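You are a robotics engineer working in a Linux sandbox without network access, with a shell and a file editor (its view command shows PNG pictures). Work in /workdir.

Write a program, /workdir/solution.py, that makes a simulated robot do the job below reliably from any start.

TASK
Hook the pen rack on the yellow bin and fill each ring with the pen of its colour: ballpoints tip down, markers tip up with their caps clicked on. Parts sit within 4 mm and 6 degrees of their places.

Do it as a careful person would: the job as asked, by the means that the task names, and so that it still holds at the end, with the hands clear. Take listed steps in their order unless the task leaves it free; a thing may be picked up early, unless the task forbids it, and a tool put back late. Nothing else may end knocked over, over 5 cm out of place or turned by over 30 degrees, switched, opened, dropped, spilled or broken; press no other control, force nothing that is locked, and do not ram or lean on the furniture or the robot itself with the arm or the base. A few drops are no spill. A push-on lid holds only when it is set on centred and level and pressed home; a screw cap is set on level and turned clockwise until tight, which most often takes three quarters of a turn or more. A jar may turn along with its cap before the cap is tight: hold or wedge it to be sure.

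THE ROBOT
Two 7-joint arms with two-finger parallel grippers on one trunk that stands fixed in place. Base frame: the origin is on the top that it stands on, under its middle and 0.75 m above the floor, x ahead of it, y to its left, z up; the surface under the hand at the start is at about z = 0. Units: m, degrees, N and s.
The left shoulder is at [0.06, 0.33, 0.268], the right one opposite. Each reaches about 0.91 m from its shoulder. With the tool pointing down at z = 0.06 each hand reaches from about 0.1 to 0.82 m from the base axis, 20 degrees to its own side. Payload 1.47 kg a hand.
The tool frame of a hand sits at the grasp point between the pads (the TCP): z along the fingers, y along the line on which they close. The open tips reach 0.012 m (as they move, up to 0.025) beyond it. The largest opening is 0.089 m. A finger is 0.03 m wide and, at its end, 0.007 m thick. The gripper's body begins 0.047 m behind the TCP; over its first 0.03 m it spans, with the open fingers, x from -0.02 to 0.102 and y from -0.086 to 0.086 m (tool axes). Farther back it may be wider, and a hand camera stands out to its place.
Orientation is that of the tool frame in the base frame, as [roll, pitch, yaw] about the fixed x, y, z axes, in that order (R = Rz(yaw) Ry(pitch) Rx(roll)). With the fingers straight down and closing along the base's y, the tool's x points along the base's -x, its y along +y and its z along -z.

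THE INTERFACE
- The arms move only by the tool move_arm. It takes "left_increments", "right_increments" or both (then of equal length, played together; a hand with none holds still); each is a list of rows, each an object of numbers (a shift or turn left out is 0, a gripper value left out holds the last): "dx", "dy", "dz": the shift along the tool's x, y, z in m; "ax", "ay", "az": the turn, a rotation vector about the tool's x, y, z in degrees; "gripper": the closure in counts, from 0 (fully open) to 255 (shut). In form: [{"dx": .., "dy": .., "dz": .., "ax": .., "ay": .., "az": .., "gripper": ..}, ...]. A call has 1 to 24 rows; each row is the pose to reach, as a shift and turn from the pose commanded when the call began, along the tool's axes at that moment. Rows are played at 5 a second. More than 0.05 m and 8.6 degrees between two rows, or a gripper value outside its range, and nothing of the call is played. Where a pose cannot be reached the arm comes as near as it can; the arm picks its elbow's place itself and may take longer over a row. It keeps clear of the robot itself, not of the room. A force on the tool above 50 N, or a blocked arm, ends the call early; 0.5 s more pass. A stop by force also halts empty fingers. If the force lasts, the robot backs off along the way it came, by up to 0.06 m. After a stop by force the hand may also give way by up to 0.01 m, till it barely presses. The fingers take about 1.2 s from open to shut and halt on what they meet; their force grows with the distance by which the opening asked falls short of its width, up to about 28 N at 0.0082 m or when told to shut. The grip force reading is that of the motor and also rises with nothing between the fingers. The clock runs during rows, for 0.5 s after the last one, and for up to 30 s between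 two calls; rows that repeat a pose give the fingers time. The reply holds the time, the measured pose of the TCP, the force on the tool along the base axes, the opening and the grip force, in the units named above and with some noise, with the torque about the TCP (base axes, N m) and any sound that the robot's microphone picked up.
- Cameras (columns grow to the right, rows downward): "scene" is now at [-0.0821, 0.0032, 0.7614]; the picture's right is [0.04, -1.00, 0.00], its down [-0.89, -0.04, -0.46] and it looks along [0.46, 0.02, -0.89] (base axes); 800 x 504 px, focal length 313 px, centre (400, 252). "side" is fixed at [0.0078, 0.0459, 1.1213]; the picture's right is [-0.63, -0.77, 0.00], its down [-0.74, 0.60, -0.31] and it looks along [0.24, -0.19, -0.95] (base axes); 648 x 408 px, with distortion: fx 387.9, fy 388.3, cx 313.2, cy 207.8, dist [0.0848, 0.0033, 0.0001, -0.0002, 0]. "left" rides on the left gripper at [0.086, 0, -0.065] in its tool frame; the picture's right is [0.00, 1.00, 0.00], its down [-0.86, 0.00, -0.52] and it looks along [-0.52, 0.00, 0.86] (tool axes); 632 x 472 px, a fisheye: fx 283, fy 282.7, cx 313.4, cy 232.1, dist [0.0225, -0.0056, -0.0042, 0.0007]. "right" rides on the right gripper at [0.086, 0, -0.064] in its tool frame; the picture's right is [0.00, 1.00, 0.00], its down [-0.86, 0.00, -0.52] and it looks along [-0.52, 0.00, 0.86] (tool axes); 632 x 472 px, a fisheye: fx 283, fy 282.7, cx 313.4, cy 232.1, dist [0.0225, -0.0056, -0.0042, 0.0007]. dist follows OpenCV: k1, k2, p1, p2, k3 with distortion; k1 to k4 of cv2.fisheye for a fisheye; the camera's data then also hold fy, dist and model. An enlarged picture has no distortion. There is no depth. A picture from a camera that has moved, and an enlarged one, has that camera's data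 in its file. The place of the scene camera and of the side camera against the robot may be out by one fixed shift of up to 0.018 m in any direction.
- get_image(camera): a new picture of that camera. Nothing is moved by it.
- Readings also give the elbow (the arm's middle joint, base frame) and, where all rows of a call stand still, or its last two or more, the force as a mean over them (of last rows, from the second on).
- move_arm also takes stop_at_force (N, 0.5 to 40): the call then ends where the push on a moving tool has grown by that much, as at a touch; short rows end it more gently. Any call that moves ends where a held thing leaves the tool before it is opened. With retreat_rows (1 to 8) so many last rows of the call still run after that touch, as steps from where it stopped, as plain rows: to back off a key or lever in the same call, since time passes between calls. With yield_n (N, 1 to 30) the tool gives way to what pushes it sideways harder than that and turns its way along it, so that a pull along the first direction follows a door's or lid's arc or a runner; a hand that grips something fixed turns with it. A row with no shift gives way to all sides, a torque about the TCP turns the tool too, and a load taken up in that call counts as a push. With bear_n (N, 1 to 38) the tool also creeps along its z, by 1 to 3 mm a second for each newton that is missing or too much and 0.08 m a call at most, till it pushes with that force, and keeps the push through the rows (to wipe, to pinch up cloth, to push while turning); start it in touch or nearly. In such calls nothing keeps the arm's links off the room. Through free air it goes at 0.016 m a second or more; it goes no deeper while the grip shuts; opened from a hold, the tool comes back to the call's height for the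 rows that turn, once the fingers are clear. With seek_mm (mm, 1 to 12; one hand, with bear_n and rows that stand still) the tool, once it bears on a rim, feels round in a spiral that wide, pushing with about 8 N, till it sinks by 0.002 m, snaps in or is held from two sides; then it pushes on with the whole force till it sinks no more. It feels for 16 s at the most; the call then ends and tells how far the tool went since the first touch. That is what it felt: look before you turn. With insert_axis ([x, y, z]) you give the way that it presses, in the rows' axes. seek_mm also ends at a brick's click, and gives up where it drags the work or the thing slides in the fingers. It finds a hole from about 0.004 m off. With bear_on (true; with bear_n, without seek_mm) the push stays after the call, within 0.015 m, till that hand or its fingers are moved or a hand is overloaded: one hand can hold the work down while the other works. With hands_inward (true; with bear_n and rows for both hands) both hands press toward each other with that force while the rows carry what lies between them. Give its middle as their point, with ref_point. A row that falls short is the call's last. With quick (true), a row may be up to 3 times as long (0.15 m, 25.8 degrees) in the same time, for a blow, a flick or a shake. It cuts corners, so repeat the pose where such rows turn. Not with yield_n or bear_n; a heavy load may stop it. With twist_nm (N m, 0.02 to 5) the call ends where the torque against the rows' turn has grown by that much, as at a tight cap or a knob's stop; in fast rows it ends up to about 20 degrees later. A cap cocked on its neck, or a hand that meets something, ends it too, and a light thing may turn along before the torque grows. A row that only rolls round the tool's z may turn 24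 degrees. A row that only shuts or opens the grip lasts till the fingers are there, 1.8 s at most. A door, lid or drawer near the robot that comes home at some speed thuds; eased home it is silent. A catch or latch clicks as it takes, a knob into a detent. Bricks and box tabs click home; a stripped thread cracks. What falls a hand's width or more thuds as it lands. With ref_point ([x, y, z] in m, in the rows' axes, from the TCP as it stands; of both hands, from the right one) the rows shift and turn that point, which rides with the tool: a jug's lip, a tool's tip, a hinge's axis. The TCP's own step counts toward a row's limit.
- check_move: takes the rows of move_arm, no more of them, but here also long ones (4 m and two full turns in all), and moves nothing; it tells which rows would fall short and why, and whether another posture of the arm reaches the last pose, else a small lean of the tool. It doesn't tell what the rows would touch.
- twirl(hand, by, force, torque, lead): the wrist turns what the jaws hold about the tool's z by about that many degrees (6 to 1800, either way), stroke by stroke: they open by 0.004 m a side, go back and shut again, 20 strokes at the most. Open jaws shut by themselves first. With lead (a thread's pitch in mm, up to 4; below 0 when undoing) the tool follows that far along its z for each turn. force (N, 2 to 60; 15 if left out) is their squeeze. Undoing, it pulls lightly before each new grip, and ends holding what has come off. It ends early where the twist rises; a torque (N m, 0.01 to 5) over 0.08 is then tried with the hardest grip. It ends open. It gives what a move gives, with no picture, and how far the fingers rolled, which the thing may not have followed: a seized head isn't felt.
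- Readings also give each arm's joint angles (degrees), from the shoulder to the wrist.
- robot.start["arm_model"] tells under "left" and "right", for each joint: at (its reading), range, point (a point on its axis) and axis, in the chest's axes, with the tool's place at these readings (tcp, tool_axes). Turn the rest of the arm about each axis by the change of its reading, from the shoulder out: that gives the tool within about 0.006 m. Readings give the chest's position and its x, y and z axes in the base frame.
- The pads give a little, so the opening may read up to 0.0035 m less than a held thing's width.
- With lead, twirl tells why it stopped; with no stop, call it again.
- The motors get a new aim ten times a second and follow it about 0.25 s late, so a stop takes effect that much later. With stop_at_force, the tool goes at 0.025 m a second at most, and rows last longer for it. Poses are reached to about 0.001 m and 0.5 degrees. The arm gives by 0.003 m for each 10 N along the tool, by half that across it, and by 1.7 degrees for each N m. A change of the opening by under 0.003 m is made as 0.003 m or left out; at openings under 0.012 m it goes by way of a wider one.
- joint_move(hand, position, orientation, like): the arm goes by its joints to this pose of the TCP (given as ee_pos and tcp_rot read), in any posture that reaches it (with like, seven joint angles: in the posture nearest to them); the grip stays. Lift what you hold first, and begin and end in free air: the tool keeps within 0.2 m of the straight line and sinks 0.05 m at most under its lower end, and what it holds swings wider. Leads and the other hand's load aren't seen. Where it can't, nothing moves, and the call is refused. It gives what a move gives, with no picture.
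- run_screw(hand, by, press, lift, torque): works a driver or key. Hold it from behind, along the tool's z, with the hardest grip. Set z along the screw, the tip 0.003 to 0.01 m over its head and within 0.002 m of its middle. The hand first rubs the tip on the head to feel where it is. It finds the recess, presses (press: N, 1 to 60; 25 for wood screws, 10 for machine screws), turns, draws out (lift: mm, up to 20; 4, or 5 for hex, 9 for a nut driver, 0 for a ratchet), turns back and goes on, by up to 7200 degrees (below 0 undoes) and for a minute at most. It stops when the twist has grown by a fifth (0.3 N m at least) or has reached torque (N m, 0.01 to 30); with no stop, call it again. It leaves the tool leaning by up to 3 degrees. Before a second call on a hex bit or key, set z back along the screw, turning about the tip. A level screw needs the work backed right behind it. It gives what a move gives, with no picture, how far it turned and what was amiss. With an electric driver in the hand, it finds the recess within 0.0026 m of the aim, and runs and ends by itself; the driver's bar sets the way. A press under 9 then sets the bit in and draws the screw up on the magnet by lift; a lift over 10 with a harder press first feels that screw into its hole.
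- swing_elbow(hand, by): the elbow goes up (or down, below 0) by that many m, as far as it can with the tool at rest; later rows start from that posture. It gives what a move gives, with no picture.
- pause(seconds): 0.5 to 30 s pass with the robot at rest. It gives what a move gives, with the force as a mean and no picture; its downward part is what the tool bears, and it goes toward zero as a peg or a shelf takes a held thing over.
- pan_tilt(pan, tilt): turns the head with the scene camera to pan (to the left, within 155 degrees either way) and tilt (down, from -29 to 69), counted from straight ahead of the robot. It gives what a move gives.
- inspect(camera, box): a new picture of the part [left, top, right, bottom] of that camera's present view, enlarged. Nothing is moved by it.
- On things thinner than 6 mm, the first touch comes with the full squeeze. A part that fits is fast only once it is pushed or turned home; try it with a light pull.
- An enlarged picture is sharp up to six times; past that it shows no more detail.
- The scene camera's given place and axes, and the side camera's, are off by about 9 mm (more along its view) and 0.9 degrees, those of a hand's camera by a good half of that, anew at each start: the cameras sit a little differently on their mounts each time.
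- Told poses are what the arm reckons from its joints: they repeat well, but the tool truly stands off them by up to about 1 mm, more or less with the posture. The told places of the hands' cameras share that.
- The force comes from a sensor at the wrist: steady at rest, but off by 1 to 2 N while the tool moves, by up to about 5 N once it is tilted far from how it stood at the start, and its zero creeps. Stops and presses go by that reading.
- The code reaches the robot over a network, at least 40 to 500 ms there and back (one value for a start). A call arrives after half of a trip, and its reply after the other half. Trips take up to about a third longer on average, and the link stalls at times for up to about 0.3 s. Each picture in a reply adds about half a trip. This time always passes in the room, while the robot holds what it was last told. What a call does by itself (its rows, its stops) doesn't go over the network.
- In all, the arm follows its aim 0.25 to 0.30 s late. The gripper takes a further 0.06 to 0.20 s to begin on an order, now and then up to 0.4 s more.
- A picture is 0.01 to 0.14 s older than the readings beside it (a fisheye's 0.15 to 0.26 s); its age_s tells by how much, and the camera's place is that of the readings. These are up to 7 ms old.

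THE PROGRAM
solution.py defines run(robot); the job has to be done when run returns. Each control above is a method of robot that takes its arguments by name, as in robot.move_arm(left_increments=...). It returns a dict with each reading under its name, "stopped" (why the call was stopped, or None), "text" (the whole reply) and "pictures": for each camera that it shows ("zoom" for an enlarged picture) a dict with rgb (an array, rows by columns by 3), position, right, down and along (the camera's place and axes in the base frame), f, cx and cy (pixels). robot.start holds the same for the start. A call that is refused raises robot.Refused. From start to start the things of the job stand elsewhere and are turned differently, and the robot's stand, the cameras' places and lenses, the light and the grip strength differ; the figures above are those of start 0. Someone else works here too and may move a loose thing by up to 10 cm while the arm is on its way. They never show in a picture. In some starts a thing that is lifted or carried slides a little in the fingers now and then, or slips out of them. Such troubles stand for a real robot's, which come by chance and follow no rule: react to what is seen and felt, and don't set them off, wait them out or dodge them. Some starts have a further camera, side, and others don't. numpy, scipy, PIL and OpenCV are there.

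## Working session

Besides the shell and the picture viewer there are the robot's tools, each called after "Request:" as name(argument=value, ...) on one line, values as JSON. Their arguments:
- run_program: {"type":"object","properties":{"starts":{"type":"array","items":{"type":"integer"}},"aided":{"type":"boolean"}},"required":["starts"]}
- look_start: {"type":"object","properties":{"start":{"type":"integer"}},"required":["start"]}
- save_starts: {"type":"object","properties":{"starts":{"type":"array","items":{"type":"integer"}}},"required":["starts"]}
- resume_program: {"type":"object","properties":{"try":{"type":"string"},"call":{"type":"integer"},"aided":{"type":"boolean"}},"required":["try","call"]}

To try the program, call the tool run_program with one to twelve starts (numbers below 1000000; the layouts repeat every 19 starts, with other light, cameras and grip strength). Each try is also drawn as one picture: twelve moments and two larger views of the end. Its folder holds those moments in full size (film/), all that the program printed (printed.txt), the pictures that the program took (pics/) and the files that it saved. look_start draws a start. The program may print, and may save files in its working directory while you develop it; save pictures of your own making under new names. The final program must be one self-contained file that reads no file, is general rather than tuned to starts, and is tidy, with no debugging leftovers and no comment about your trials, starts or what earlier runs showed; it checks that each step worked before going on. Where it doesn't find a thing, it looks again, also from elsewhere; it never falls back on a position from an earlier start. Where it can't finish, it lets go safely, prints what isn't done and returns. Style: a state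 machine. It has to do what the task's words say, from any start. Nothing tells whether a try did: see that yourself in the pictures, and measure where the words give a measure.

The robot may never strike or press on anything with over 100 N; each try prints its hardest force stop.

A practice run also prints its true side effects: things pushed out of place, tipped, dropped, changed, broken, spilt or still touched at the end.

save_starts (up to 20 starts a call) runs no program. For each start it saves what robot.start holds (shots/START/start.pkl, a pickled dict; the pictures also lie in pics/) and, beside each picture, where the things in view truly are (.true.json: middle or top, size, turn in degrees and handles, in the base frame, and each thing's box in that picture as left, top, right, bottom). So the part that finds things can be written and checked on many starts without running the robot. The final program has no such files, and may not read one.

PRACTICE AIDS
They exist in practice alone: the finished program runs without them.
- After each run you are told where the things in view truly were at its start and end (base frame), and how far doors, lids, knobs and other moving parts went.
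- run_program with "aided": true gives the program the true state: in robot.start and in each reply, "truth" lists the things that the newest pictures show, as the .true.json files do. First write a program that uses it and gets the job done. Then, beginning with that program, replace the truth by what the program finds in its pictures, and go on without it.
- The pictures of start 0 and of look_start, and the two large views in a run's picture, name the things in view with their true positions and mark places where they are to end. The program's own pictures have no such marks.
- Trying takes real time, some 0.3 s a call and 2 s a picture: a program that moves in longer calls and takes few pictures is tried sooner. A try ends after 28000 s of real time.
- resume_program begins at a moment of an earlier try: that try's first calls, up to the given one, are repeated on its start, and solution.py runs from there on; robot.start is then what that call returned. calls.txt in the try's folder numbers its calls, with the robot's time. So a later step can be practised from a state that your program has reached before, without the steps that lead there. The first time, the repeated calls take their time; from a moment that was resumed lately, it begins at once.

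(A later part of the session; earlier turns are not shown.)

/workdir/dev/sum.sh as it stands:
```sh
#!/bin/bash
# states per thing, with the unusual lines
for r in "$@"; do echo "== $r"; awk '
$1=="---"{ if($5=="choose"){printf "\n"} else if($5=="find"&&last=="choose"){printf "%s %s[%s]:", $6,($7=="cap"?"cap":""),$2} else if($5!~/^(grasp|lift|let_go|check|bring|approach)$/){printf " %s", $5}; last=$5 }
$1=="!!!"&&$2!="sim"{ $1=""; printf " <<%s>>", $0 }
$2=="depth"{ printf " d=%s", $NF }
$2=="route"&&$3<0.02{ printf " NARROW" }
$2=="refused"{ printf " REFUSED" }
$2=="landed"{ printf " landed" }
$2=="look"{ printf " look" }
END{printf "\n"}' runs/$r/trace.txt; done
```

```bash
cd /workdir; dev/sum.sh 035_start212 035_start214 035_start213 035_start218 | cut -c1-900
```

```text
== 035_start212
 survey sweep look
rack [28]: examine hook
black [53]: examine REFUSED REFUSED REFUSED << black: joint_move was refused: it found no way there; nothing moved>> recover REFUSED REFUSED REFUSED << black: joint_move was refused: it found no way there; nothing moved>> recover REFUSED REFUSED REFUSED << black: joint_move was refused: it found no way there; nothing moved>> recover REFUSED REFUSED REFUSED << black: joint_move was refused: it found no way there; nothing moved>> recover insert d=]
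teal [99]: examine insert d=0.0415]
orange [131]: examine insert d=0.0422]
purple [162]: examine insert d=0.0422]
orange cap[192]: examine press
purple cap[220]: examine << purple cap: the right arm was stopped on its way>> recover relocate find look find look find look find examine find << purple cap: the right arm was stopped on its way>> recover find << purple cap: the right arm was stopped on its way>> recover find << purple cap: the right arm was stopped on its way>> recover find << purple cap: the right arm was stopped on its way>> recover find << purple cap: the right arm was stopped on its way>> recover give_up
red [266]: examine insert d=0.0153] d=]
white [306]: examine insert d=0.0402]
blue [340]: examine insert << blue: the right hand stopped 6 mm and 1 degrees short>> recover insert << blue: the right hand stopped 8 mm and 1 degrees short>> recover insert << blue: the right hand stopped 9 mm and 1 degrees short>> recover insert << blue: the right hand stopped 8 mm and 1 degrees short>> recover insert << blue: the right hand stopped 7 mm and 1 degrees short>> recover insert << blue: it is not in the fingers>> recover relocate find look find look find look find put_off
clear [422]: put_off
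blue [422]: peer find peer find look find look find look find look find look find peer nudge find examine insert << blue: the right hand stopped 6 mm and 1 degrees short>> recover insert << blue: the right hand stopped 6 mm and 1 degrees short>> recover insert << blue: the right hand stopped 6 mm and 1 degrees short>> recover insert d=0.0405]
clear [525]: examine drag find examine insert d=0.0163] d=0.0346]
 finish report << Not done: purple cap.>>
== 035_start214
 survey sweep look
rack [27]: examine hook
black [53]: examine REFUSED REFUSED insert d=0.0421]
teal [93]: examine REFUSED insert d=0.0427]
orange [125]: examine insert d=0.0421]
purple [159]: examine insert d=0.0422]
orange cap[189]: examine press
purple cap[217]: examine press
red [245]: examine insert d=0.0409]
white [277]: examine REFUSED insert d=0.0415]
blue [320]: examine insert d=0.0164] d=0.0165] d=] d=0.0164] d=0.0163] d=0.0163] d=0.0162] d=0.0162] d=0.0163] << blue: it did not go into its ring>> recover insert d=]
clear [390]: examine find examine find examine set_down find examine find look find look find look find look find look find look find examine find examine find examine find examine find peer find examine find peer find examine find examine find peer find examine find examine find peer find look find examine find examine find peer find examine find peer find look find peer << clear: the right arm was stopped on its way>> recover find peer << clear: the right arm was stopped on its way>> recover find peer << clear: the right arm was stopped on its way>> recover find peer << clear: the right arm was stopped on its way>> recover find peer << clear: the right arm was stopped on its way>> recover find peer find peer find peer << clear: the right arm was stopped on its way>> recover give_up
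 finish report << Not done: clear.>>
== 035_start213
 survey sweep look
rack [29]: examine hook
black [55]: examine REFUSED REFUSED REFUSED << black: joint_move was refused: it found no way there; nothing moved>> recover REFUSED REFUSED REFUSED << black: joint_move was refused: it found no way there; nothing moved>> recover insert d=-0.0004] d=0.0417]
teal [98]: examine insert d=0.0423]
orange [132]: examine insert d=0.0423]
purple [175]: examine insert d=0.0428]
orange cap[207]: examine press
purple cap[244]: examine press
red [272]: examine insert d=0.0159] d=0.0157] d=0.0154] d=0.0158] d=0.0156] d=0.0157] d=0.0156] d=0.0155] d=0.0159] << red: it did not go into its ring>> recover insert d=0.0155] d=0.0401]
white [344]: examine insert d=0.0158] d=0.0404]
blue [380]: examine insert d=0.0403]
clear [415]: examine drag find examine insert d=0.0199] d=0.0198] d=0.0157] d=0.0157] d=0.0201] d=0.0155] d=0.0158] d=0.0158] d=0.0157] << clear: it did not go into its ring>> recover insert d=0.0403]
 finish report << The rack is on the bin and all pens are in it.>>
== 035_start218
 survey sweep look
rack [29]: examine hook
black [54]: examine insert d=-0.0004] d=-0.0004] d=-0.0004] d=-0.0005] d=0.0419]
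teal [96]: examine set_down find examine insert d=0.0413]
orange [157]: examine insert d=0.0418]
purple [190]: examine insert d=0.0418]
orange cap[224]: put_off
purple cap[224]: examine press
orange cap[254]: peer nudge find examine press
red [298]: examine insert d=0.0404]
white [342]: examine REFUSED insert d=0.0398]
blue [379]: examine set_down find examine insert d=0.0161] d=0.0163] d=0.0163] d=] d=0.0162] d=0.0161] d=0.0156] d=0.0158] d=] << blue: it did not go into its ring>> recover insert d=0.0163] d=0.0405]
clear [488]: peer nudge find examine insert d=]
 finish report << The rack is on the bin and all pens are in it.>>
```

```bash
cd /workdir; cat dev/tr.sh; grep -n "stopped\|!!!" runs/035_start212/trace.txt | cut -c1-200 | head -60
```

```text
#!/bin/bash
grep -v " swing " runs/$1*/trace.txt | sed -e 's/: the force on the tool changed by.*//' -e 's/  */ /g' -e 's/(worth=[^)]*)//' | cut -c1-${W:-170} | awk -v a=${2:-0} -v b=${3:-99999} '{n=($1=="---")?$2:($1=="!!!"?n:$1)} n>=a&&n<=b'
49:    47 stopped stopped in row 6 (right hand): the force on the tool changed by as much as was asked; the commanded pose now lies on the row's line, as far along as the tool got
66:    61 stopped stopped in row 6 (right hand): the force on the tool changed by as much as was asked; the commanded pose now lies on the row's line, as far along as the tool got
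80:!!! black: joint_move was refused: it found no way there; nothing moved
88:!!! black: joint_move was refused: it found no way there; nothing moved
96:!!! black: joint_move was refused: it found no way there; nothing moved
104:!!! black: joint_move was refused: it found no way there; nothing moved
114:    93 stopped stopped in row 18 (right hand): the force on the tool changed by as much as was asked; the commanded pose now lies on the row's line, as far along as the tool got
133:    109 stopped stopped in row 6 (right hand): the force on the tool changed by as much as was asked; the commanded pose now lies on the row's line, as far along as the tool got
146:    125 stopped stopped in row 18 (right hand): the force on the tool changed by as much as was asked; the commanded pose now lies on the row's line, as far along as the tool got
164:    140 stopped stopped in row 6 (right hand): the force on the tool changed by as much as was asked; the commanded pose now lies on the row's line, as far along as the tool got
177:    156 stopped stopped in row 18 (right hand): the force on the tool changed by as much as was asked; the commanded pose now lies on the row's line, as far along as the tool got
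195:    171 stopped stopped in row 6 (right hand): the force on the tool changed by as much as was asked; the commanded pose now lies on the row's line, as far along as the tool got
207:    186 stopped stopped in row 18 (right hand): the force on the tool changed by as much as was asked; the commanded pose now lies on the row's line, as far along as the tool got
261:    231 stopped stopped (right hand): the held thing left the tool; the commanded pose is now the measured one
262:!!! purple cap: the right arm was stopped on its way
295:!!! purple cap: the right arm was stopped on its way
301:    255 stopped stopped (right hand): the force on the tool passed its limit at 50 N (the readings are from after the stop); the commanded pose is now the measured one
302:!!! purple cap: the right arm was stopped on its way
308:!!! purple cap: the right arm was stopped on its way
314:    261 stopped stopped (right hand): the force on the tool passed its limit at 50 N (the readings are from after the stop); the commanded pose is now the measured one
315:!!! purple cap: the right arm was stopped on its way
321:!!! purple cap: the right arm was stopped on its way
339:    278 stopped stopped in row 6 (right hand): the force on the tool changed by as much as was asked; the commanded pose now lies on the row's line, as far along as the tool got
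354:    296 stopped stopped in row 9 (right hand): the force on the tool changed by as much as was asked; the commanded pose now lies on the row's line, as far along as the tool got
356:    299 stopped stopped in row 13 (right hand): the force on the tool changed by as much as was asked; the commanded pose now lies on the row's line, as far along as the tool got
377:    318 stopped stopped in row 6 (right hand): the force on the tool changed by as much as was asked; the commanded pose now lies on the row's line, as far along as the tool got
389:    333 stopped stopped in row 18 (right hand): the force on the tool changed by as much as was asked; the commanded pose now lies on the row's line, as far along as the tool got
409:    351 stopped stopped in row 7 (right hand): the force on the tool changed by as much as was asked; the commanded pose now lies on the row's line, as far along as the tool got
422:!!! blue: the right hand stopped 6 mm and 1 degrees short
431:!!! blue: the right hand stopped 8 mm and 1 degrees short
440:!!! blue: the right hand stopped 9 mm and 1 degrees short
449:!!! blue: the right hand stopped 8 mm and 1 degrees short
458:!!! blue: the right hand stopped 7 mm and 1 degrees short
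467:    398 stopped stopped in row 1 (right hand): the held thing left the tool; the commanded pose is now the measured one
469:    403 stopped stopped in row 12 (right hand): the force on the tool changed by as much as was asked; the commanded pose now lies on the row's line, as far along as the tool got
470:!!! blue: it is not in the fingers
571:    480 stopped stopped in row 6 (right hand): the force on the tool changed by as much as was asked; the commanded pose now lies on the row's line, as far along as the tool got
584:!!! blue: the right hand stopped 6 mm and 1 degrees short
593:!!! blue: the right hand stopped 6 mm and 1 degrees short
602:!!! blue: the right hand stopped 6 mm and 1 degrees short
612:    518 stopped stopped in row 17 (right hand): the force on the tool changed by as much as was asked; the commanded pose now lies on the row's line, as far along as the tool got
639:    542 stopped stopped in row 6 (left hand): the force on the tool changed by as much as was asked; the commanded pose now lies on the row's line, as far along as the tool got
668:    568 stopped stopped in row 6 (right hand): the force on the tool changed by as much as was asked; the commanded pose now lies on the row's line, as far along as the tool got
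687:    590 stopped stopped in row 9 (right hand): the force on the tool changed by as much as was asked; the commanded pose now lies on the row's line, as far along as the tool got
689:    593 stopped stopped in row 11 (right hand): the force on the tool changed by as much as was asked; the commanded pose now lies on the row's line, as far along as the tool got
704:!!! Not done: purple cap.
705:!!! sim 844 s, real 1256 s, calls 605
```

```bash
cd /workdir; sed -n 240,325p runs/035_start212/trace.txt | cut -c1-210 | sed -e 's/: the force on the tool changed by.*//' -e 's/  */ /g'
```

```text
--- 214 t=302 real=480 let_go orange cap right
--- 218 t=306 real=485 check orange cap right
 220 rack <[378.2 -26.9 114. ] rv[ 0. 0. -89.5] yaw-89.5> 0.8592 0.9412
 220 check <[-1. 0.3 0.4] rv[ 0. -0. 0.2] yaw0.2> 1.0000
--- 220 t=307 real=488 choose orange cap right
--- 220 t=307 real=488 find purple cap right
--- 220 t=307 real=488 approach purple cap right
 220 sighting <[ 343.7 -245.9 0. ] rv[ 0. -90. 0.] yaw0.0> 1.0617 (np.float64(0.9439019001025932), 'right', 0)
 220 route 0.0300 1
 221 swing right [ 2. 1. -1. 0. -1. -0. 1.] 311.7000
 222 swing right [ 2. 1. -2. 0. -1. -0. 1.] 313.0000
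--- 222 t=313 real=496 examine purple cap right
 226 rest <[ 346.6 -245.8 0. ] rv[ 0. -90. 0.] yaw0.0> [0.9833 0.9833 0.9833 0.9833]
 226 rest <[ 373.6 -264.8 8.8] rv[ 0. 0. 145.1] yaw145.1> [0.4167 0.4167 0.4167 0.4167 0.4833 0.4000 0.4333 0.4167]
 226 match [1.0000 0.7727] -0.1833
 226 grip (kind=0 opening=0.0315 cost=0.0000) <[47. 0. 0.] rv[-23.5 -87.8 23.5] yaw90.0>
--- 226 t=316 real=505 grasp purple cap right
--- 229 t=323 real=510 lift purple cap right
--- 230 t=325 real=514 bring purple cap right
 230 deliveries [(cost=0.3653 hand=right choice=210.5086) (cost=0.3833 hand=right choice=195.5086) (cost=0.3834 hand=right choice=195.5086)]
 230 route 0.0300 1
 231 stopped stopped (right hand): the held thing left the tool; the commanded pose is now the measured one
!!! purple cap: the right arm was stopped on its way
--- 231 t=327 real=516 recover purple cap right
--- 232 t=328 real=518 relocate purple cap right
 234 rack <[378. -27.5 114. ] rv[ 0. 0. -89.6] yaw-89.6> 0.7104 0.7826
--- 234 t=329 real=522 find purple cap right
 234 look at [ 0.4 -0.05 0. ]
 234 route 0.0300 1
 235 swing right [-0. -0. 0. 0. 0. -0. -0.] 331.3000
--- 237 t=332 real=528 find purple cap right
 237 look at [0.6 0. 0. ]
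 237 route 0.0300 1
 238 swing right [ 1. 0. -1. -0. 1. 0. -0.] 337.2000
--- 240 t=338 real=536 find purple cap right
 240 look at [ 0.35 -0.2 0. ]
 240 route 0.0300 1
 241 swing right [-0. -0. 0. -0. 0. -0. -0.] 340.9000
 242 swing right [-1. -0. 1. 0. 0. -0. -1.] 343.1000
--- 244 t=344 real=544 find purple cap right
--- 244 t=344 real=544 approach purple cap right
 244 sighting <[ 399.9 -529.6 0. ] rv[-101.5 -41. -101.5] yaw-136.0> 0.5870 (np.float64(1.9787690850598973), 'right', -12)
 244 route 0.0300 1
 245 swing right [-1. 0. 1. -0. 0. 0. -0.] 348.9000
 246 swing right [ 3. 0. -3. -0. -1. 0. 1.] 350.4000
--- 246 t=350 real=552 examine purple cap right
 250 rest <[ 397.4 -516.2 0. ] rv[ 12.6 -89.4 12.6] yaw16.0> [0.3833 0.5500 0.5333 0.5500]
 250 rest <[ 439.1 -520.6 -0. ] rv[-118.7 -16.7 -118.7] yaw-164.0> [0.2333 0.2833 0.1667 0.2833]
 250 rest <[ 392.9 -522.9 8.8] rv[ 0. 0. -0.1] yaw-0.1> [0.5667 0.6333 0.6167 0.6333 0.3500 0.6667 0.6667 0.3500]
 250 match [0.8333 0.6061 0.5889] 0.1333
--- 250 t=353 real=560 find purple cap right
--- 250 t=353 real=560 approach purple cap right
 250 sighting <[ 682.6 -632.4 8.7] rv[ 0. 0. -12.] yaw-12.0> 0.9130 (np.float64(14.950319458461324), 'right', 'pinch')
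 250 route 0.0300 1
 251 swing right [ 0. 0. -0. -0. 0. 0. -0.] 357.1000
!!! purple cap: the right arm was stopped on its way
--- 252 t=359 real=566 recover purple cap right
--- 254 t=362 real=570 find purple cap right
--- 254 t=362 real=570 approach purple cap right
 254 sighting <[ 682.6 -632.4 8.7] rv[ 0. 0. -12.] yaw-12.0> 0.9130 (np.float64(14.738763137085106), 'right', 'pinch')
 254 route 0.0300 1
 255 stopped stopped (right hand): the force on the tool passed its limit at 50 N (the readings are from after the stop); the commanded pose is now the measured one
!!! purple cap: the right arm was stopped on its way
--- 255 t=364 real=572 recover purple cap right
--- 257 t=367 real=575 find purple cap right
--- 257 t=367 real=575 approach purple cap right
 257 sighting <[ 682.6 -632.4 8.7] rv[ 0. 0. -12.] yaw-12.0> 0.9130 (np.float64(14.724225732045857), 'right', 'pinch')
 257 route 0.0300 1
!!! purple cap: the right arm was stopped on its way
--- 258 t=368 real=578 recover purple cap right
--- 260 t=372 real=582 find purple cap right
--- 260 t=372 real=582 approach purple cap right
 260 sighting <[ 682.6 -632.4 8.7] rv[ 0. 0. -12.] yaw-12.0> 0.9130 (np.float64(14.702728126401006), 'right', 'pinch')
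 260 route 0.0300 1
 261 stopped stopped (right hand): the force on the tool passed its limit at 50 N (the readings are from after the stop); the commanded pose is now the measured one
!!! purple cap: the right arm was stopped on its way
--- 261 t=374 real=585 recover purple cap right
--- 263 t=376 real=587 find purple cap right
--- 263 t=376 real=587 approach purple cap right
 263 sighting <[ 682.6 -632.4 8.7] rv[ 0. 0. -12.] yaw-12.0> 0.9130 (np.float64(14.70133332307393), 'right', 'pinch')
 263 route 0.0300 1
!!! purple cap: the right arm was stopped on its way
--- 264 t=378 real=590 recover purple cap right
--- 266 t=380 real=593 give_up purple cap right
--- 266 t=380 real=593 choose purple cap right
--- 266 t=380 real=593 find red right
```

View /workdir/runs/035_start212/film.png

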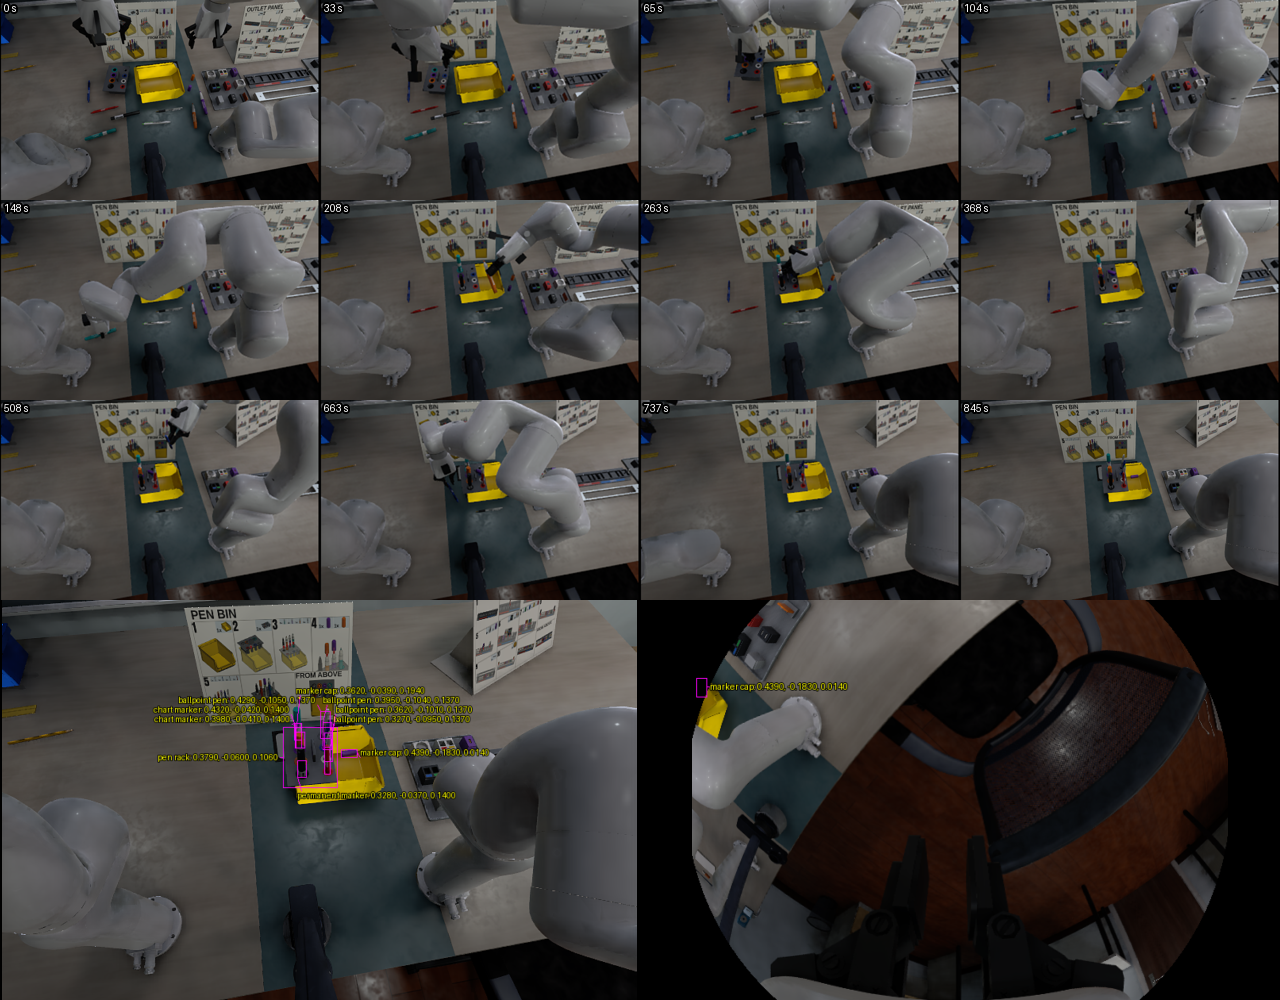

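```bash
cd /workdir; W=200 dev/tr.sh 035_start214 390 577 | grep -v " route \|--- .* find \|--- .* approach" | cut -c1-180 | head -120
```

```text
 390 rack <[380. 375.2 114. ] rv[ 0. 0. -89.1] yaw-89.1> 0.7597 0.8829
 390 check <[ 1.1 -0.4 0.3] rv[-0. -1.4 -0.5] yaw-0.5> 0.6848
--- 390 t=546 real=818 choose blue left
 390 sighting <[267.7 373.4 5.2] rv[ -0. -0. -100.] yaw-100.0> 0.9441 (np.float64(17.86398674266512), 'left', 'pinch')
--- 397 t=557 real=831 examine clear left
 401 rest <[263.5 373.3 5.2] rv[ -0. -0. -97.6] yaw-97.6> [0.5297 0.5205 0.5251 0.5297]
 401 match [0.9055] 0.0403
 401 sighting <[ 424.2 -149.7 5.2] rv[ -0. -0. -172.] yaw-172.0> 0.6837 (np.float64(1.8268207419327647), 'left', 9)
--- 406 t=570 real=850 examine clear left
 408 match [] 0.5700
 408 sighting <[267.6 373.5 5.2] rv[ -0. -0. -100.] yaw-100.0> 0.9315 (np.float64(17.893649763021294), 'left', 'pinch')
--- 412 t=578 real=860 examine clear left
 416 rest <[263.4 373.2 5.2] rv[ -0. -0. -97.7] yaw-97.7> [0.6119 0.6164 0.6164 0.6210]
 416 match [0.9491] -0.0910
 416 grip (kind=pinch opening=0.0155 cost=1.4500) <[70.8 -2.9 23.9] rv[ 0.8 -170.7 -10.4] yaw-178.9>
--- 416 t=581 real=869 grasp clear left
 419 stopped stopped in row 6 (left hand)
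 419 touch 0.0001
--- 421 t=590 real=878 lift clear left
--- 422 t=592 real=881 bring clear left
 422 deliveries []
--- 422 t=592 real=881 set_down clear left
 426 set down <[ 89.5 581.4 5.3] rv[ 0. 0. 76.4] yaw76.4> 2.1298
 428 stopped stopped in row 16 (left hand)
 431 sighting <[ 89.5 581.4 5.3] rv[ 0. 0. 76.4] yaw76.4> 1.0000 (np.float64(1.633164003408223), 'left', 9)
--- 437 t=621 real=917 examine clear left
 439 match [] 0.5700
 439 look at [0.1 0.65 0. ]
 442 look at [0. 0.35 0. ]
 442 look at [-0.15 0.4 0. ]
 446 look at [-0.15 0.85 0. ]
 451 look at [0.75 0.25 0. ]
 451 look at [ 0.35 -0.05 0. ]
 458 sighting <[ 463.6 -148.1 5.2] rv[ -0. -0. -168.] yaw-168.0> 0.6281 (np.float64(1.0904239866594931), 'left', 9)
--- 459 t=656 real=964 examine clear left
 461 match [] 0.5700
 461 sighting <[314.4 68.3 5.2] rv[0. 0. 8.] yaw8.0> 0.6628 (np.float64(1.2093763379247775), 'left', 9)
--- 463 t=664 real=973 examine clear left
 465 match [] 0.5700
 465 sighting <[273.2 -9. 5.2] rv[ 0. 0. -4.] yaw-4.0> 0.7265 (np.float64(0.8750067065748836), 'left', 9)
--- 466 t=669 real=981 examine clear left
 468 match [] 0.5700
 468 sighting <[ 199.2 -149.7 5.2] rv[ 0. 0. -8.] yaw-8.0> 0.7189 (np.float64(0.967854898543499), 'left', 9)
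--- 469 t=673 real=988 examine clear left
 471 match [] 0.5700
 471 sighting <[ 498.7 -131. 5.2] rv[ -0. -0. -92.] yaw-92.0> 0.6349 []
--- 471 t=674 real=991 peer clear left
 474 match [] 0.5700
 474 sighting <[ 393.5 -151.8 5.2] rv[ -0. -0. -172.] yaw-172.0> 0.4400 (np.float64(1.1640791075048518), 'left', 9)
--- 476 t=684 real=1002 examine clear left
 478 match [] 0.5700
 478 sighting <[ 256.1 -272.6 5.2] rv[ 0. 0. -84.] yaw-84.0> 0.7280 []
--- 478 t=686 real=1006 peer clear left
 484 rest <[ 259.8 -229.7 5.2] rv[ 0. 0. -89.9] yaw-89.9> [0.2922 0.2968 0.3242 0.3151]
 484 match [0.7213] 0.2458
 484 sighting <[ 251.9 -195.5 5.2] rv[ 0. 0. -84.] yaw-84.0> 0.6595 (np.float64(13.044119412765045), 'left', 'relay')
--- 486 t=701 real=1021 examine clear left
 488 match [] 0.5700
 488 sighting <[454. -95.3 5.2] rv[ 0. 0. 88.] yaw88.0> 0.6271 (np.float64(1.2139312463419223), 'left', 9)
--- 489 t=707 real=1029 examine clear left
 491 match [] 0.5700
 491 sighting <[611.9 144.1 5.2] rv[ 0. 0. -88.] yaw-88.0> 0.7558 []
--- 491 t=708 real=1033 peer clear left
 498 match [] 0.5700
 498 sighting <[ 224. -201.9 5.2] rv[ -0. -0. -96.] yaw-96.0> 0.6785 (np.float64(14.63101833164233), 'left', 'relay')
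--- 503 t=730 real=1056 examine clear left
 505 match [] 0.5700
 505 sighting <[ 331.8 -204.1 5.2] rv[ -0. -0. -100.] yaw-100.0> 0.6485 (np.float64(12.831984423806347), 'left', 'relay')
--- 506 t=734 real=1062 examine clear left
 508 match [] 0.5700
 508 sighting <[-204.9 82.3 5.2] rv[ -0. -0. -140.] yaw-140.0> 0.5599 []
--- 508 t=735 real=1066 peer clear left
 508 look at [0.55 0.1 0. ]
 512 sighting <[358.2 10.2 5.2] rv[ -0. -0. -176.] yaw-176.0> 0.4054 (np.float64(1.2292565130420112), 'left', 9)
--- 514 t=776 real=1160 examine clear left
 516 match [] 0.5700
 516 sighting <[ 324.5 -259.2 5.2] rv[ 0. 0. -84.] yaw-84.0> 0.5496 (np.float64(13.887705050373798), 'left', 'relay')
--- 518 t=782 real=1168 examine clear left
 520 match [] 0.5700
 520 sighting <[ 269.2 -326.3 5.2] rv[ -0. -0. -100.] yaw-100.0> 0.7567 []
--- 520 t=783 real=1172 peer clear left
 531 match [] 0.5700
 531 sighting <[-102.5 414.1 5.2] rv[ -0. -0. -140.] yaw-140.0> 0.3992 (np.float64(3.389907579761269), 'left', 9)
--- 537 t=811 real=1198 examine clear left
 539 match [] 0.5700
 539 sighting <[ 223.1 -381.9 5.2] rv[ 0. 0. 100.] yaw100.0> 0.5713 []
--- 539 t=812 real=1202 peer clear left
 546 match [] 0.5700
 546 look at [ 0.3 -0.7 0. ]
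 551 sighting <[ 593.2 -354.6 5.2] rv[0. 0. 8.] yaw8.0> 0.5529 []
--- 551 t=831 real=1224 peer clear right
 553 stopped stopped (right hand): the force on the tool passed its limit at 51 N (the readings are from after the stop); the commanded pose is now the measured one
!!! clear: the right arm was stopped on its way
--- 553 t=836 real=1229 recover clear right
 555 stopped stopped in row 4 (right hand): the held thing left the tool; the commanded pose is now the measured one
 555 sighting <[ 593.2 -354.6 5.2] rv[0. 0. 8.] yaw8.0> 0.5529 []
--- 555 t=840 real=1236 peer clear right
 556 stopped stopped (right hand): the force on the tool passed its limit at 50 N (the readings are from after the stop); the commanded pose is now the measured one
!!! clear: the right arm was stopped on its way
--- 556 t=842 real=1239 recover clear right
 558 stopped stopped in row 3 (right hand): the held thing left the tool; the commanded pose is now the measured one
 558 sighting <[ 593.2 -354.6 5.2] rv[0. 0. 8.] yaw8.0> 0.5529 []
--- 558 t=844 real=1243 peer clear right
 559 stopped stopped (right hand): the force on the tool passed its limit at 50 N (the readings are from after the stop); the commanded pose is now the measured one
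!!! clear: the right arm was stopped on its way
--- 559 t=847 real=1245 recover clear right
 561 stopped stopped in row 4 (right hand): the held thing left the tool; the commanded pose is now the measured one
 561 sighting <[ 593.2 -354.6 5.2] rv[0. 0. 8.] yaw8.0> 0.5529 []
--- 561 t=850 real=1251 peer clear right
 562 stopped stopped (right hand): the force on the tool passed its limit at 50 N (the readings are from after the stop); the commanded pose is now the measured one
!!! clear: the right arm was stopped on its way
--- 562 t=853 real=1253 recover clear right
 563 sighting <[ 593.2 -354.6 5.2] rv[0. 0. 8.] yaw8.0> 0.5529 []
--- 563 t=854 real=1256 peer clear right
 564 stopped stopped (right hand): the force on the tool passed its limit at 64 N (the readings are from after the stop); the commanded pose is now the measured one
!!! clear: the right arm was stopped on its way
--- 564 t=857 real=1259 recover clear right
 566 sighting <[ 593.2 -354.6 5.2] rv[0. 0. 8.] yaw8.0> 0.5529 []
--- 566 t=860 real=1263 peer clear right
 569 match [] 0.5700
```

```bash
cd /workdir; cat src/g_table.py src/e_eyes.py
```

```text
# ---------------------------------------------------------------- what is known of the table

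SPOTS = np.moveaxis(np.mgrid[-0.2:0.9:0.05, -0.9:0.95:0.05, :1][..., 0], 0, -1)


def tall_points(pictures, known):
    """Points on things that stand above the clutter, found where the rays to a feature in two pictures meet.
    Stray points are left out, and so are those round the known things (thing, place)."""
    features, points = [], [np.zeros((0, 3))]
    for picture in pictures:
        keys, traits = cv2.SIFT_create(3000, contrastThreshold=0.012).detectAndCompute(cv2.cvtColor(picture.data["rgb"], cv2.COLOR_RGB2GRAY), None)
        if len(keys) > 10:
            features.append((picture, picture.rays(np.array([key.pt for key in keys])), units(np.sqrt(traits))))
    for (one, rays, traits), (other, other_rays, other_traits) in itertools.combinations(features, 2):
        base, likeness = other.eye - one.eye, traits @ other_traits.T
        likeness[np.abs(units(np.cross(rays, base)) @ other_rays.T) > 0.012] = 0
        best = likeness.argmax(axis=1)
        runner_up, first = np.partition(likeness, -2, axis=1)[:, -2:].T
        across = np.cross(rays, other_rays[best])
        parallax = np.linalg.norm(across, axis=1) + 1e-9
        lengths = (np.cross(base, other_rays[best]) * across).sum(axis=1) / parallax ** 2
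        met = one.eye + rays * lengths[:, None]
        good = (likeness.argmax(axis=0)[best] == np.arange(len(best))) & (first > 0.88) & (1 - first < 0.55 * (1 - runner_up))
        good &= (parallax > 0.06) & (lengths > 0.15) & (met[:, 2] > CLUTTER_HEIGHT) & (met[:, 2] < UNSEEN_HEIGHT + 0.03)
        points.append(met[good][one.shows(met[good]) & other.shows(met[good])])
    points = np.unique(np.round(np.vstack(points) / 0.01), axis=0) * 0.01
    for thing, place in known:
        local, corners = carry(inverse(place), points)[:, :2], np.vstack(thing.boxes)[:, :2]
        points = points[((local < corners.min(axis=0) - 0.04) | (local > corners.max(axis=0) + 0.04)).any(axis=1)]
    return points[(np.linalg.norm(points[:, None] - points, axis=2) < 0.04).sum(axis=1) > 4]


def lies_on(points, thing, place, margin):
    return np.min([distance_to_box(points, solid) for solid in solids_of(thing, place)], axis=0) < margin


class Table:
    """Where the pictures have shown things to rest, and which parts of the table they have not shown well."""

    def __init__(self, things):
        self.things = things
        self.sightings = {name: [] for name in things}
        self.doubted = {name: [] for name in things}
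        self.unseen = np.ones(SPOTS.shape[:2])
        self.centre = None

    def middle(self, name, sighting):
        return carry(sighting.pose, self.things[name].middle)

    def note(self, picture, names):
        """Search a picture for things; older sightings that it should have confirmed count less. Gives the new ones."""
        paint_map = PaintMap(picture)
        self.unseen[picture.shows(SPOTS) & (paint_map.grain(SPOTS) < 0.0025)] *= 0.3
        fresh = {name: paint_map.search(self.things[name]) for name in names}
        for name in names:
            for index, old in enumerate(self.sightings[name]):
                if picture.shows(carry(old.pose, np.vstack(self.things[name].boxes))).all() and paint_map.grain(self.middle(name, old)) < old.grain:
                    self.sightings[name][index] = old._replace(worth=old.worth * 0.7)
            self.sightings[name] += fresh[name]
        return fresh

    def doubts(self, name, sighting):
        """The shares of its worth that the doubts round a sighting leave to it."""
        return [share for point, share in self.doubted[name] if np.linalg.norm(point - self.middle(name, sighting)) < 0.04]

    def worth(self, name, sighting):
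        """Less for each doubt, and less far from the middle of the work."""
        afar = 0 if self.centre is None else ramp(np.linalg.norm(sighting.pose[:3, 3] - self.centre), 0.45, 0.9)
        return sighting.worth * math.prod(self.doubts(name, sighting)) * (1 - 0.6 * afar)

    def best(self, name, least):
        sightings = [sighting for sighting in self.sightings[name] if self.worth(name, sighting) >= least]
        return max(sightings, key=lambda sighting: self.worth(name, sighting), default=None)

    def doubt(self, name, sighting, share):
        self.doubted[name].append((self.middle(name, sighting), share))

    def vacate(self, thing, place):
        """Drop the thing's sightings. Whatever else was seen in its place was a mistake."""
        for name, sightings in self.sightings.items():
            self.sightings[name] = [sighting for sighting in sightings
                                    if name != thing.name and not lies_on(self.middle(name, sighting), thing, place, 0.015)]

    def confirm(self, thing, place):
        self.vacate(thing, place)
        self.sightings[thing.name], self.doubted[thing.name] = [Sighting(1.0, 1.0, 0.001, place)], []

    def forget(self, name):
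        self.sightings[name], self.doubted[name] = [], []
        self.unseen[:] = 1

    def unsee(self, point):
        """Something has changed round this point, so it is worth another look."""
        self.unseen[np.linalg.norm(SPOTS - point * [1, 1, 0], axis=2) < 0.15] = 1

    def next_to_see(self, focus):
        """The spot near the focus or the middle of the work that has been seen least."""
        nearness = sum(np.exp(-(np.linalg.norm(SPOTS - point * [1, 1, 0], axis=2) / 0.35) ** 2) for point in (focus, self.centre))
        need = gaussian_filter(self.unseen, 1.5) * self.unseen * nearness
        spot = SPOTS[np.unravel_index(need.argmax(), need.shape)]
        self.unseen[np.linalg.norm(SPOTS - spot, axis=2) < 0.12] *= 0.3
        return spot


# ---------------------------------------------------------------- the cameras

# Outline of an open finger as its hand's camera sees it, in tool axes (mm).
FINGER_EDGES = np.array([[(15.8, 46.9, 10.8), (15.9, 50.4, 10.8)], [(16.1, 51.5, 9.0), (16.3, 51.3, -3.0)],
                         [(8.3, 58.3, -13.3), (8.3, 58.3, -24.3)], [(10.0, 44.4, 11.6), (-10.0, 44.4, 11.6)],
                         [(-14.5, 44.4, 8.0), (-14.5, 44.4, -20.0)], [(13.5, 60.6, -35.7), (9.6, 64.2, -35.1)]]) / 1000
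PALM = Box(pose([0.004, 0, -0.07]), np.array([0.0237, 0.043, 0.023]), 0)


class Eyes:
    """Takes pictures, and knows where the hands' cameras really sit."""

    def __init__(self, body):
        self.body = body
        self.mounts = {hand: CAMERA_MOUNT for hand in HANDS}

    def calibrate(self, hand, data):
        """Find the camera's place on the hand from where it sees the open fingers."""
        fingers = strokes(np.vstack([FINGER_EDGES, FINGER_EDGES * [1, -1, 1]]), 0.001)
        tool, found = fit([Picture(data, CAMERA_MOUNT)], lambda eye: fingers, np.eye(4), (0.004, 0.004, 0.007, 0.35, 0.35, 0.35), 0.015)
        if found > 0.75:
            self.mounts[hand] = inverse(tool) @ CAMERA_MOUNT
        return found > 0.75

    def picture(self, data, frame):
        """A picture that knows which parts of it the robot hides."""
        balls = [MAST_BALLS]
        for hand, chain in self.body.chains.items():
            middles, radii = chain.balls(self.body.posture(hand)[None], np.zeros((0, 4)))
            balls += [np.c_[middles[0], radii], carry_balls(self.body.pose(hand), gripper_balls(self.body.opening(hand)))]
        palms = [Box(self.body.pose(hand) @ PALM.frame, PALM.half, 0) for hand in HANDS]
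        return Picture(data, frame, np.vstack(balls)).behind(boxes=palms)

    def look(self, camera, around=None):
        """A new picture; with `around`, enlarged to the part that shows these points."""
        frame = None
        if camera in HANDS:
            self.body.act("pause", seconds=0.5)
            frame = self.body.pose(camera) @ self.mounts[camera]
        if around is None:
            return self.picture(self.body.act("get_image", camera=camera)["pictures"][camera], frame)
        whole = Picture(self.body.views[camera], frame)
        pixels = whole.project(around)
        low = np.clip(pixels.min(axis=0) - 12, 0, whole.size - 60)
        high = np.clip(pixels.max(axis=0) + 12, low + 60, whole.size)
        return self.picture(self.body.act("inspect", camera=camera, box=[int(edge) for edge in (*low, *high)])["pictures"]["zoom"], frame)
```

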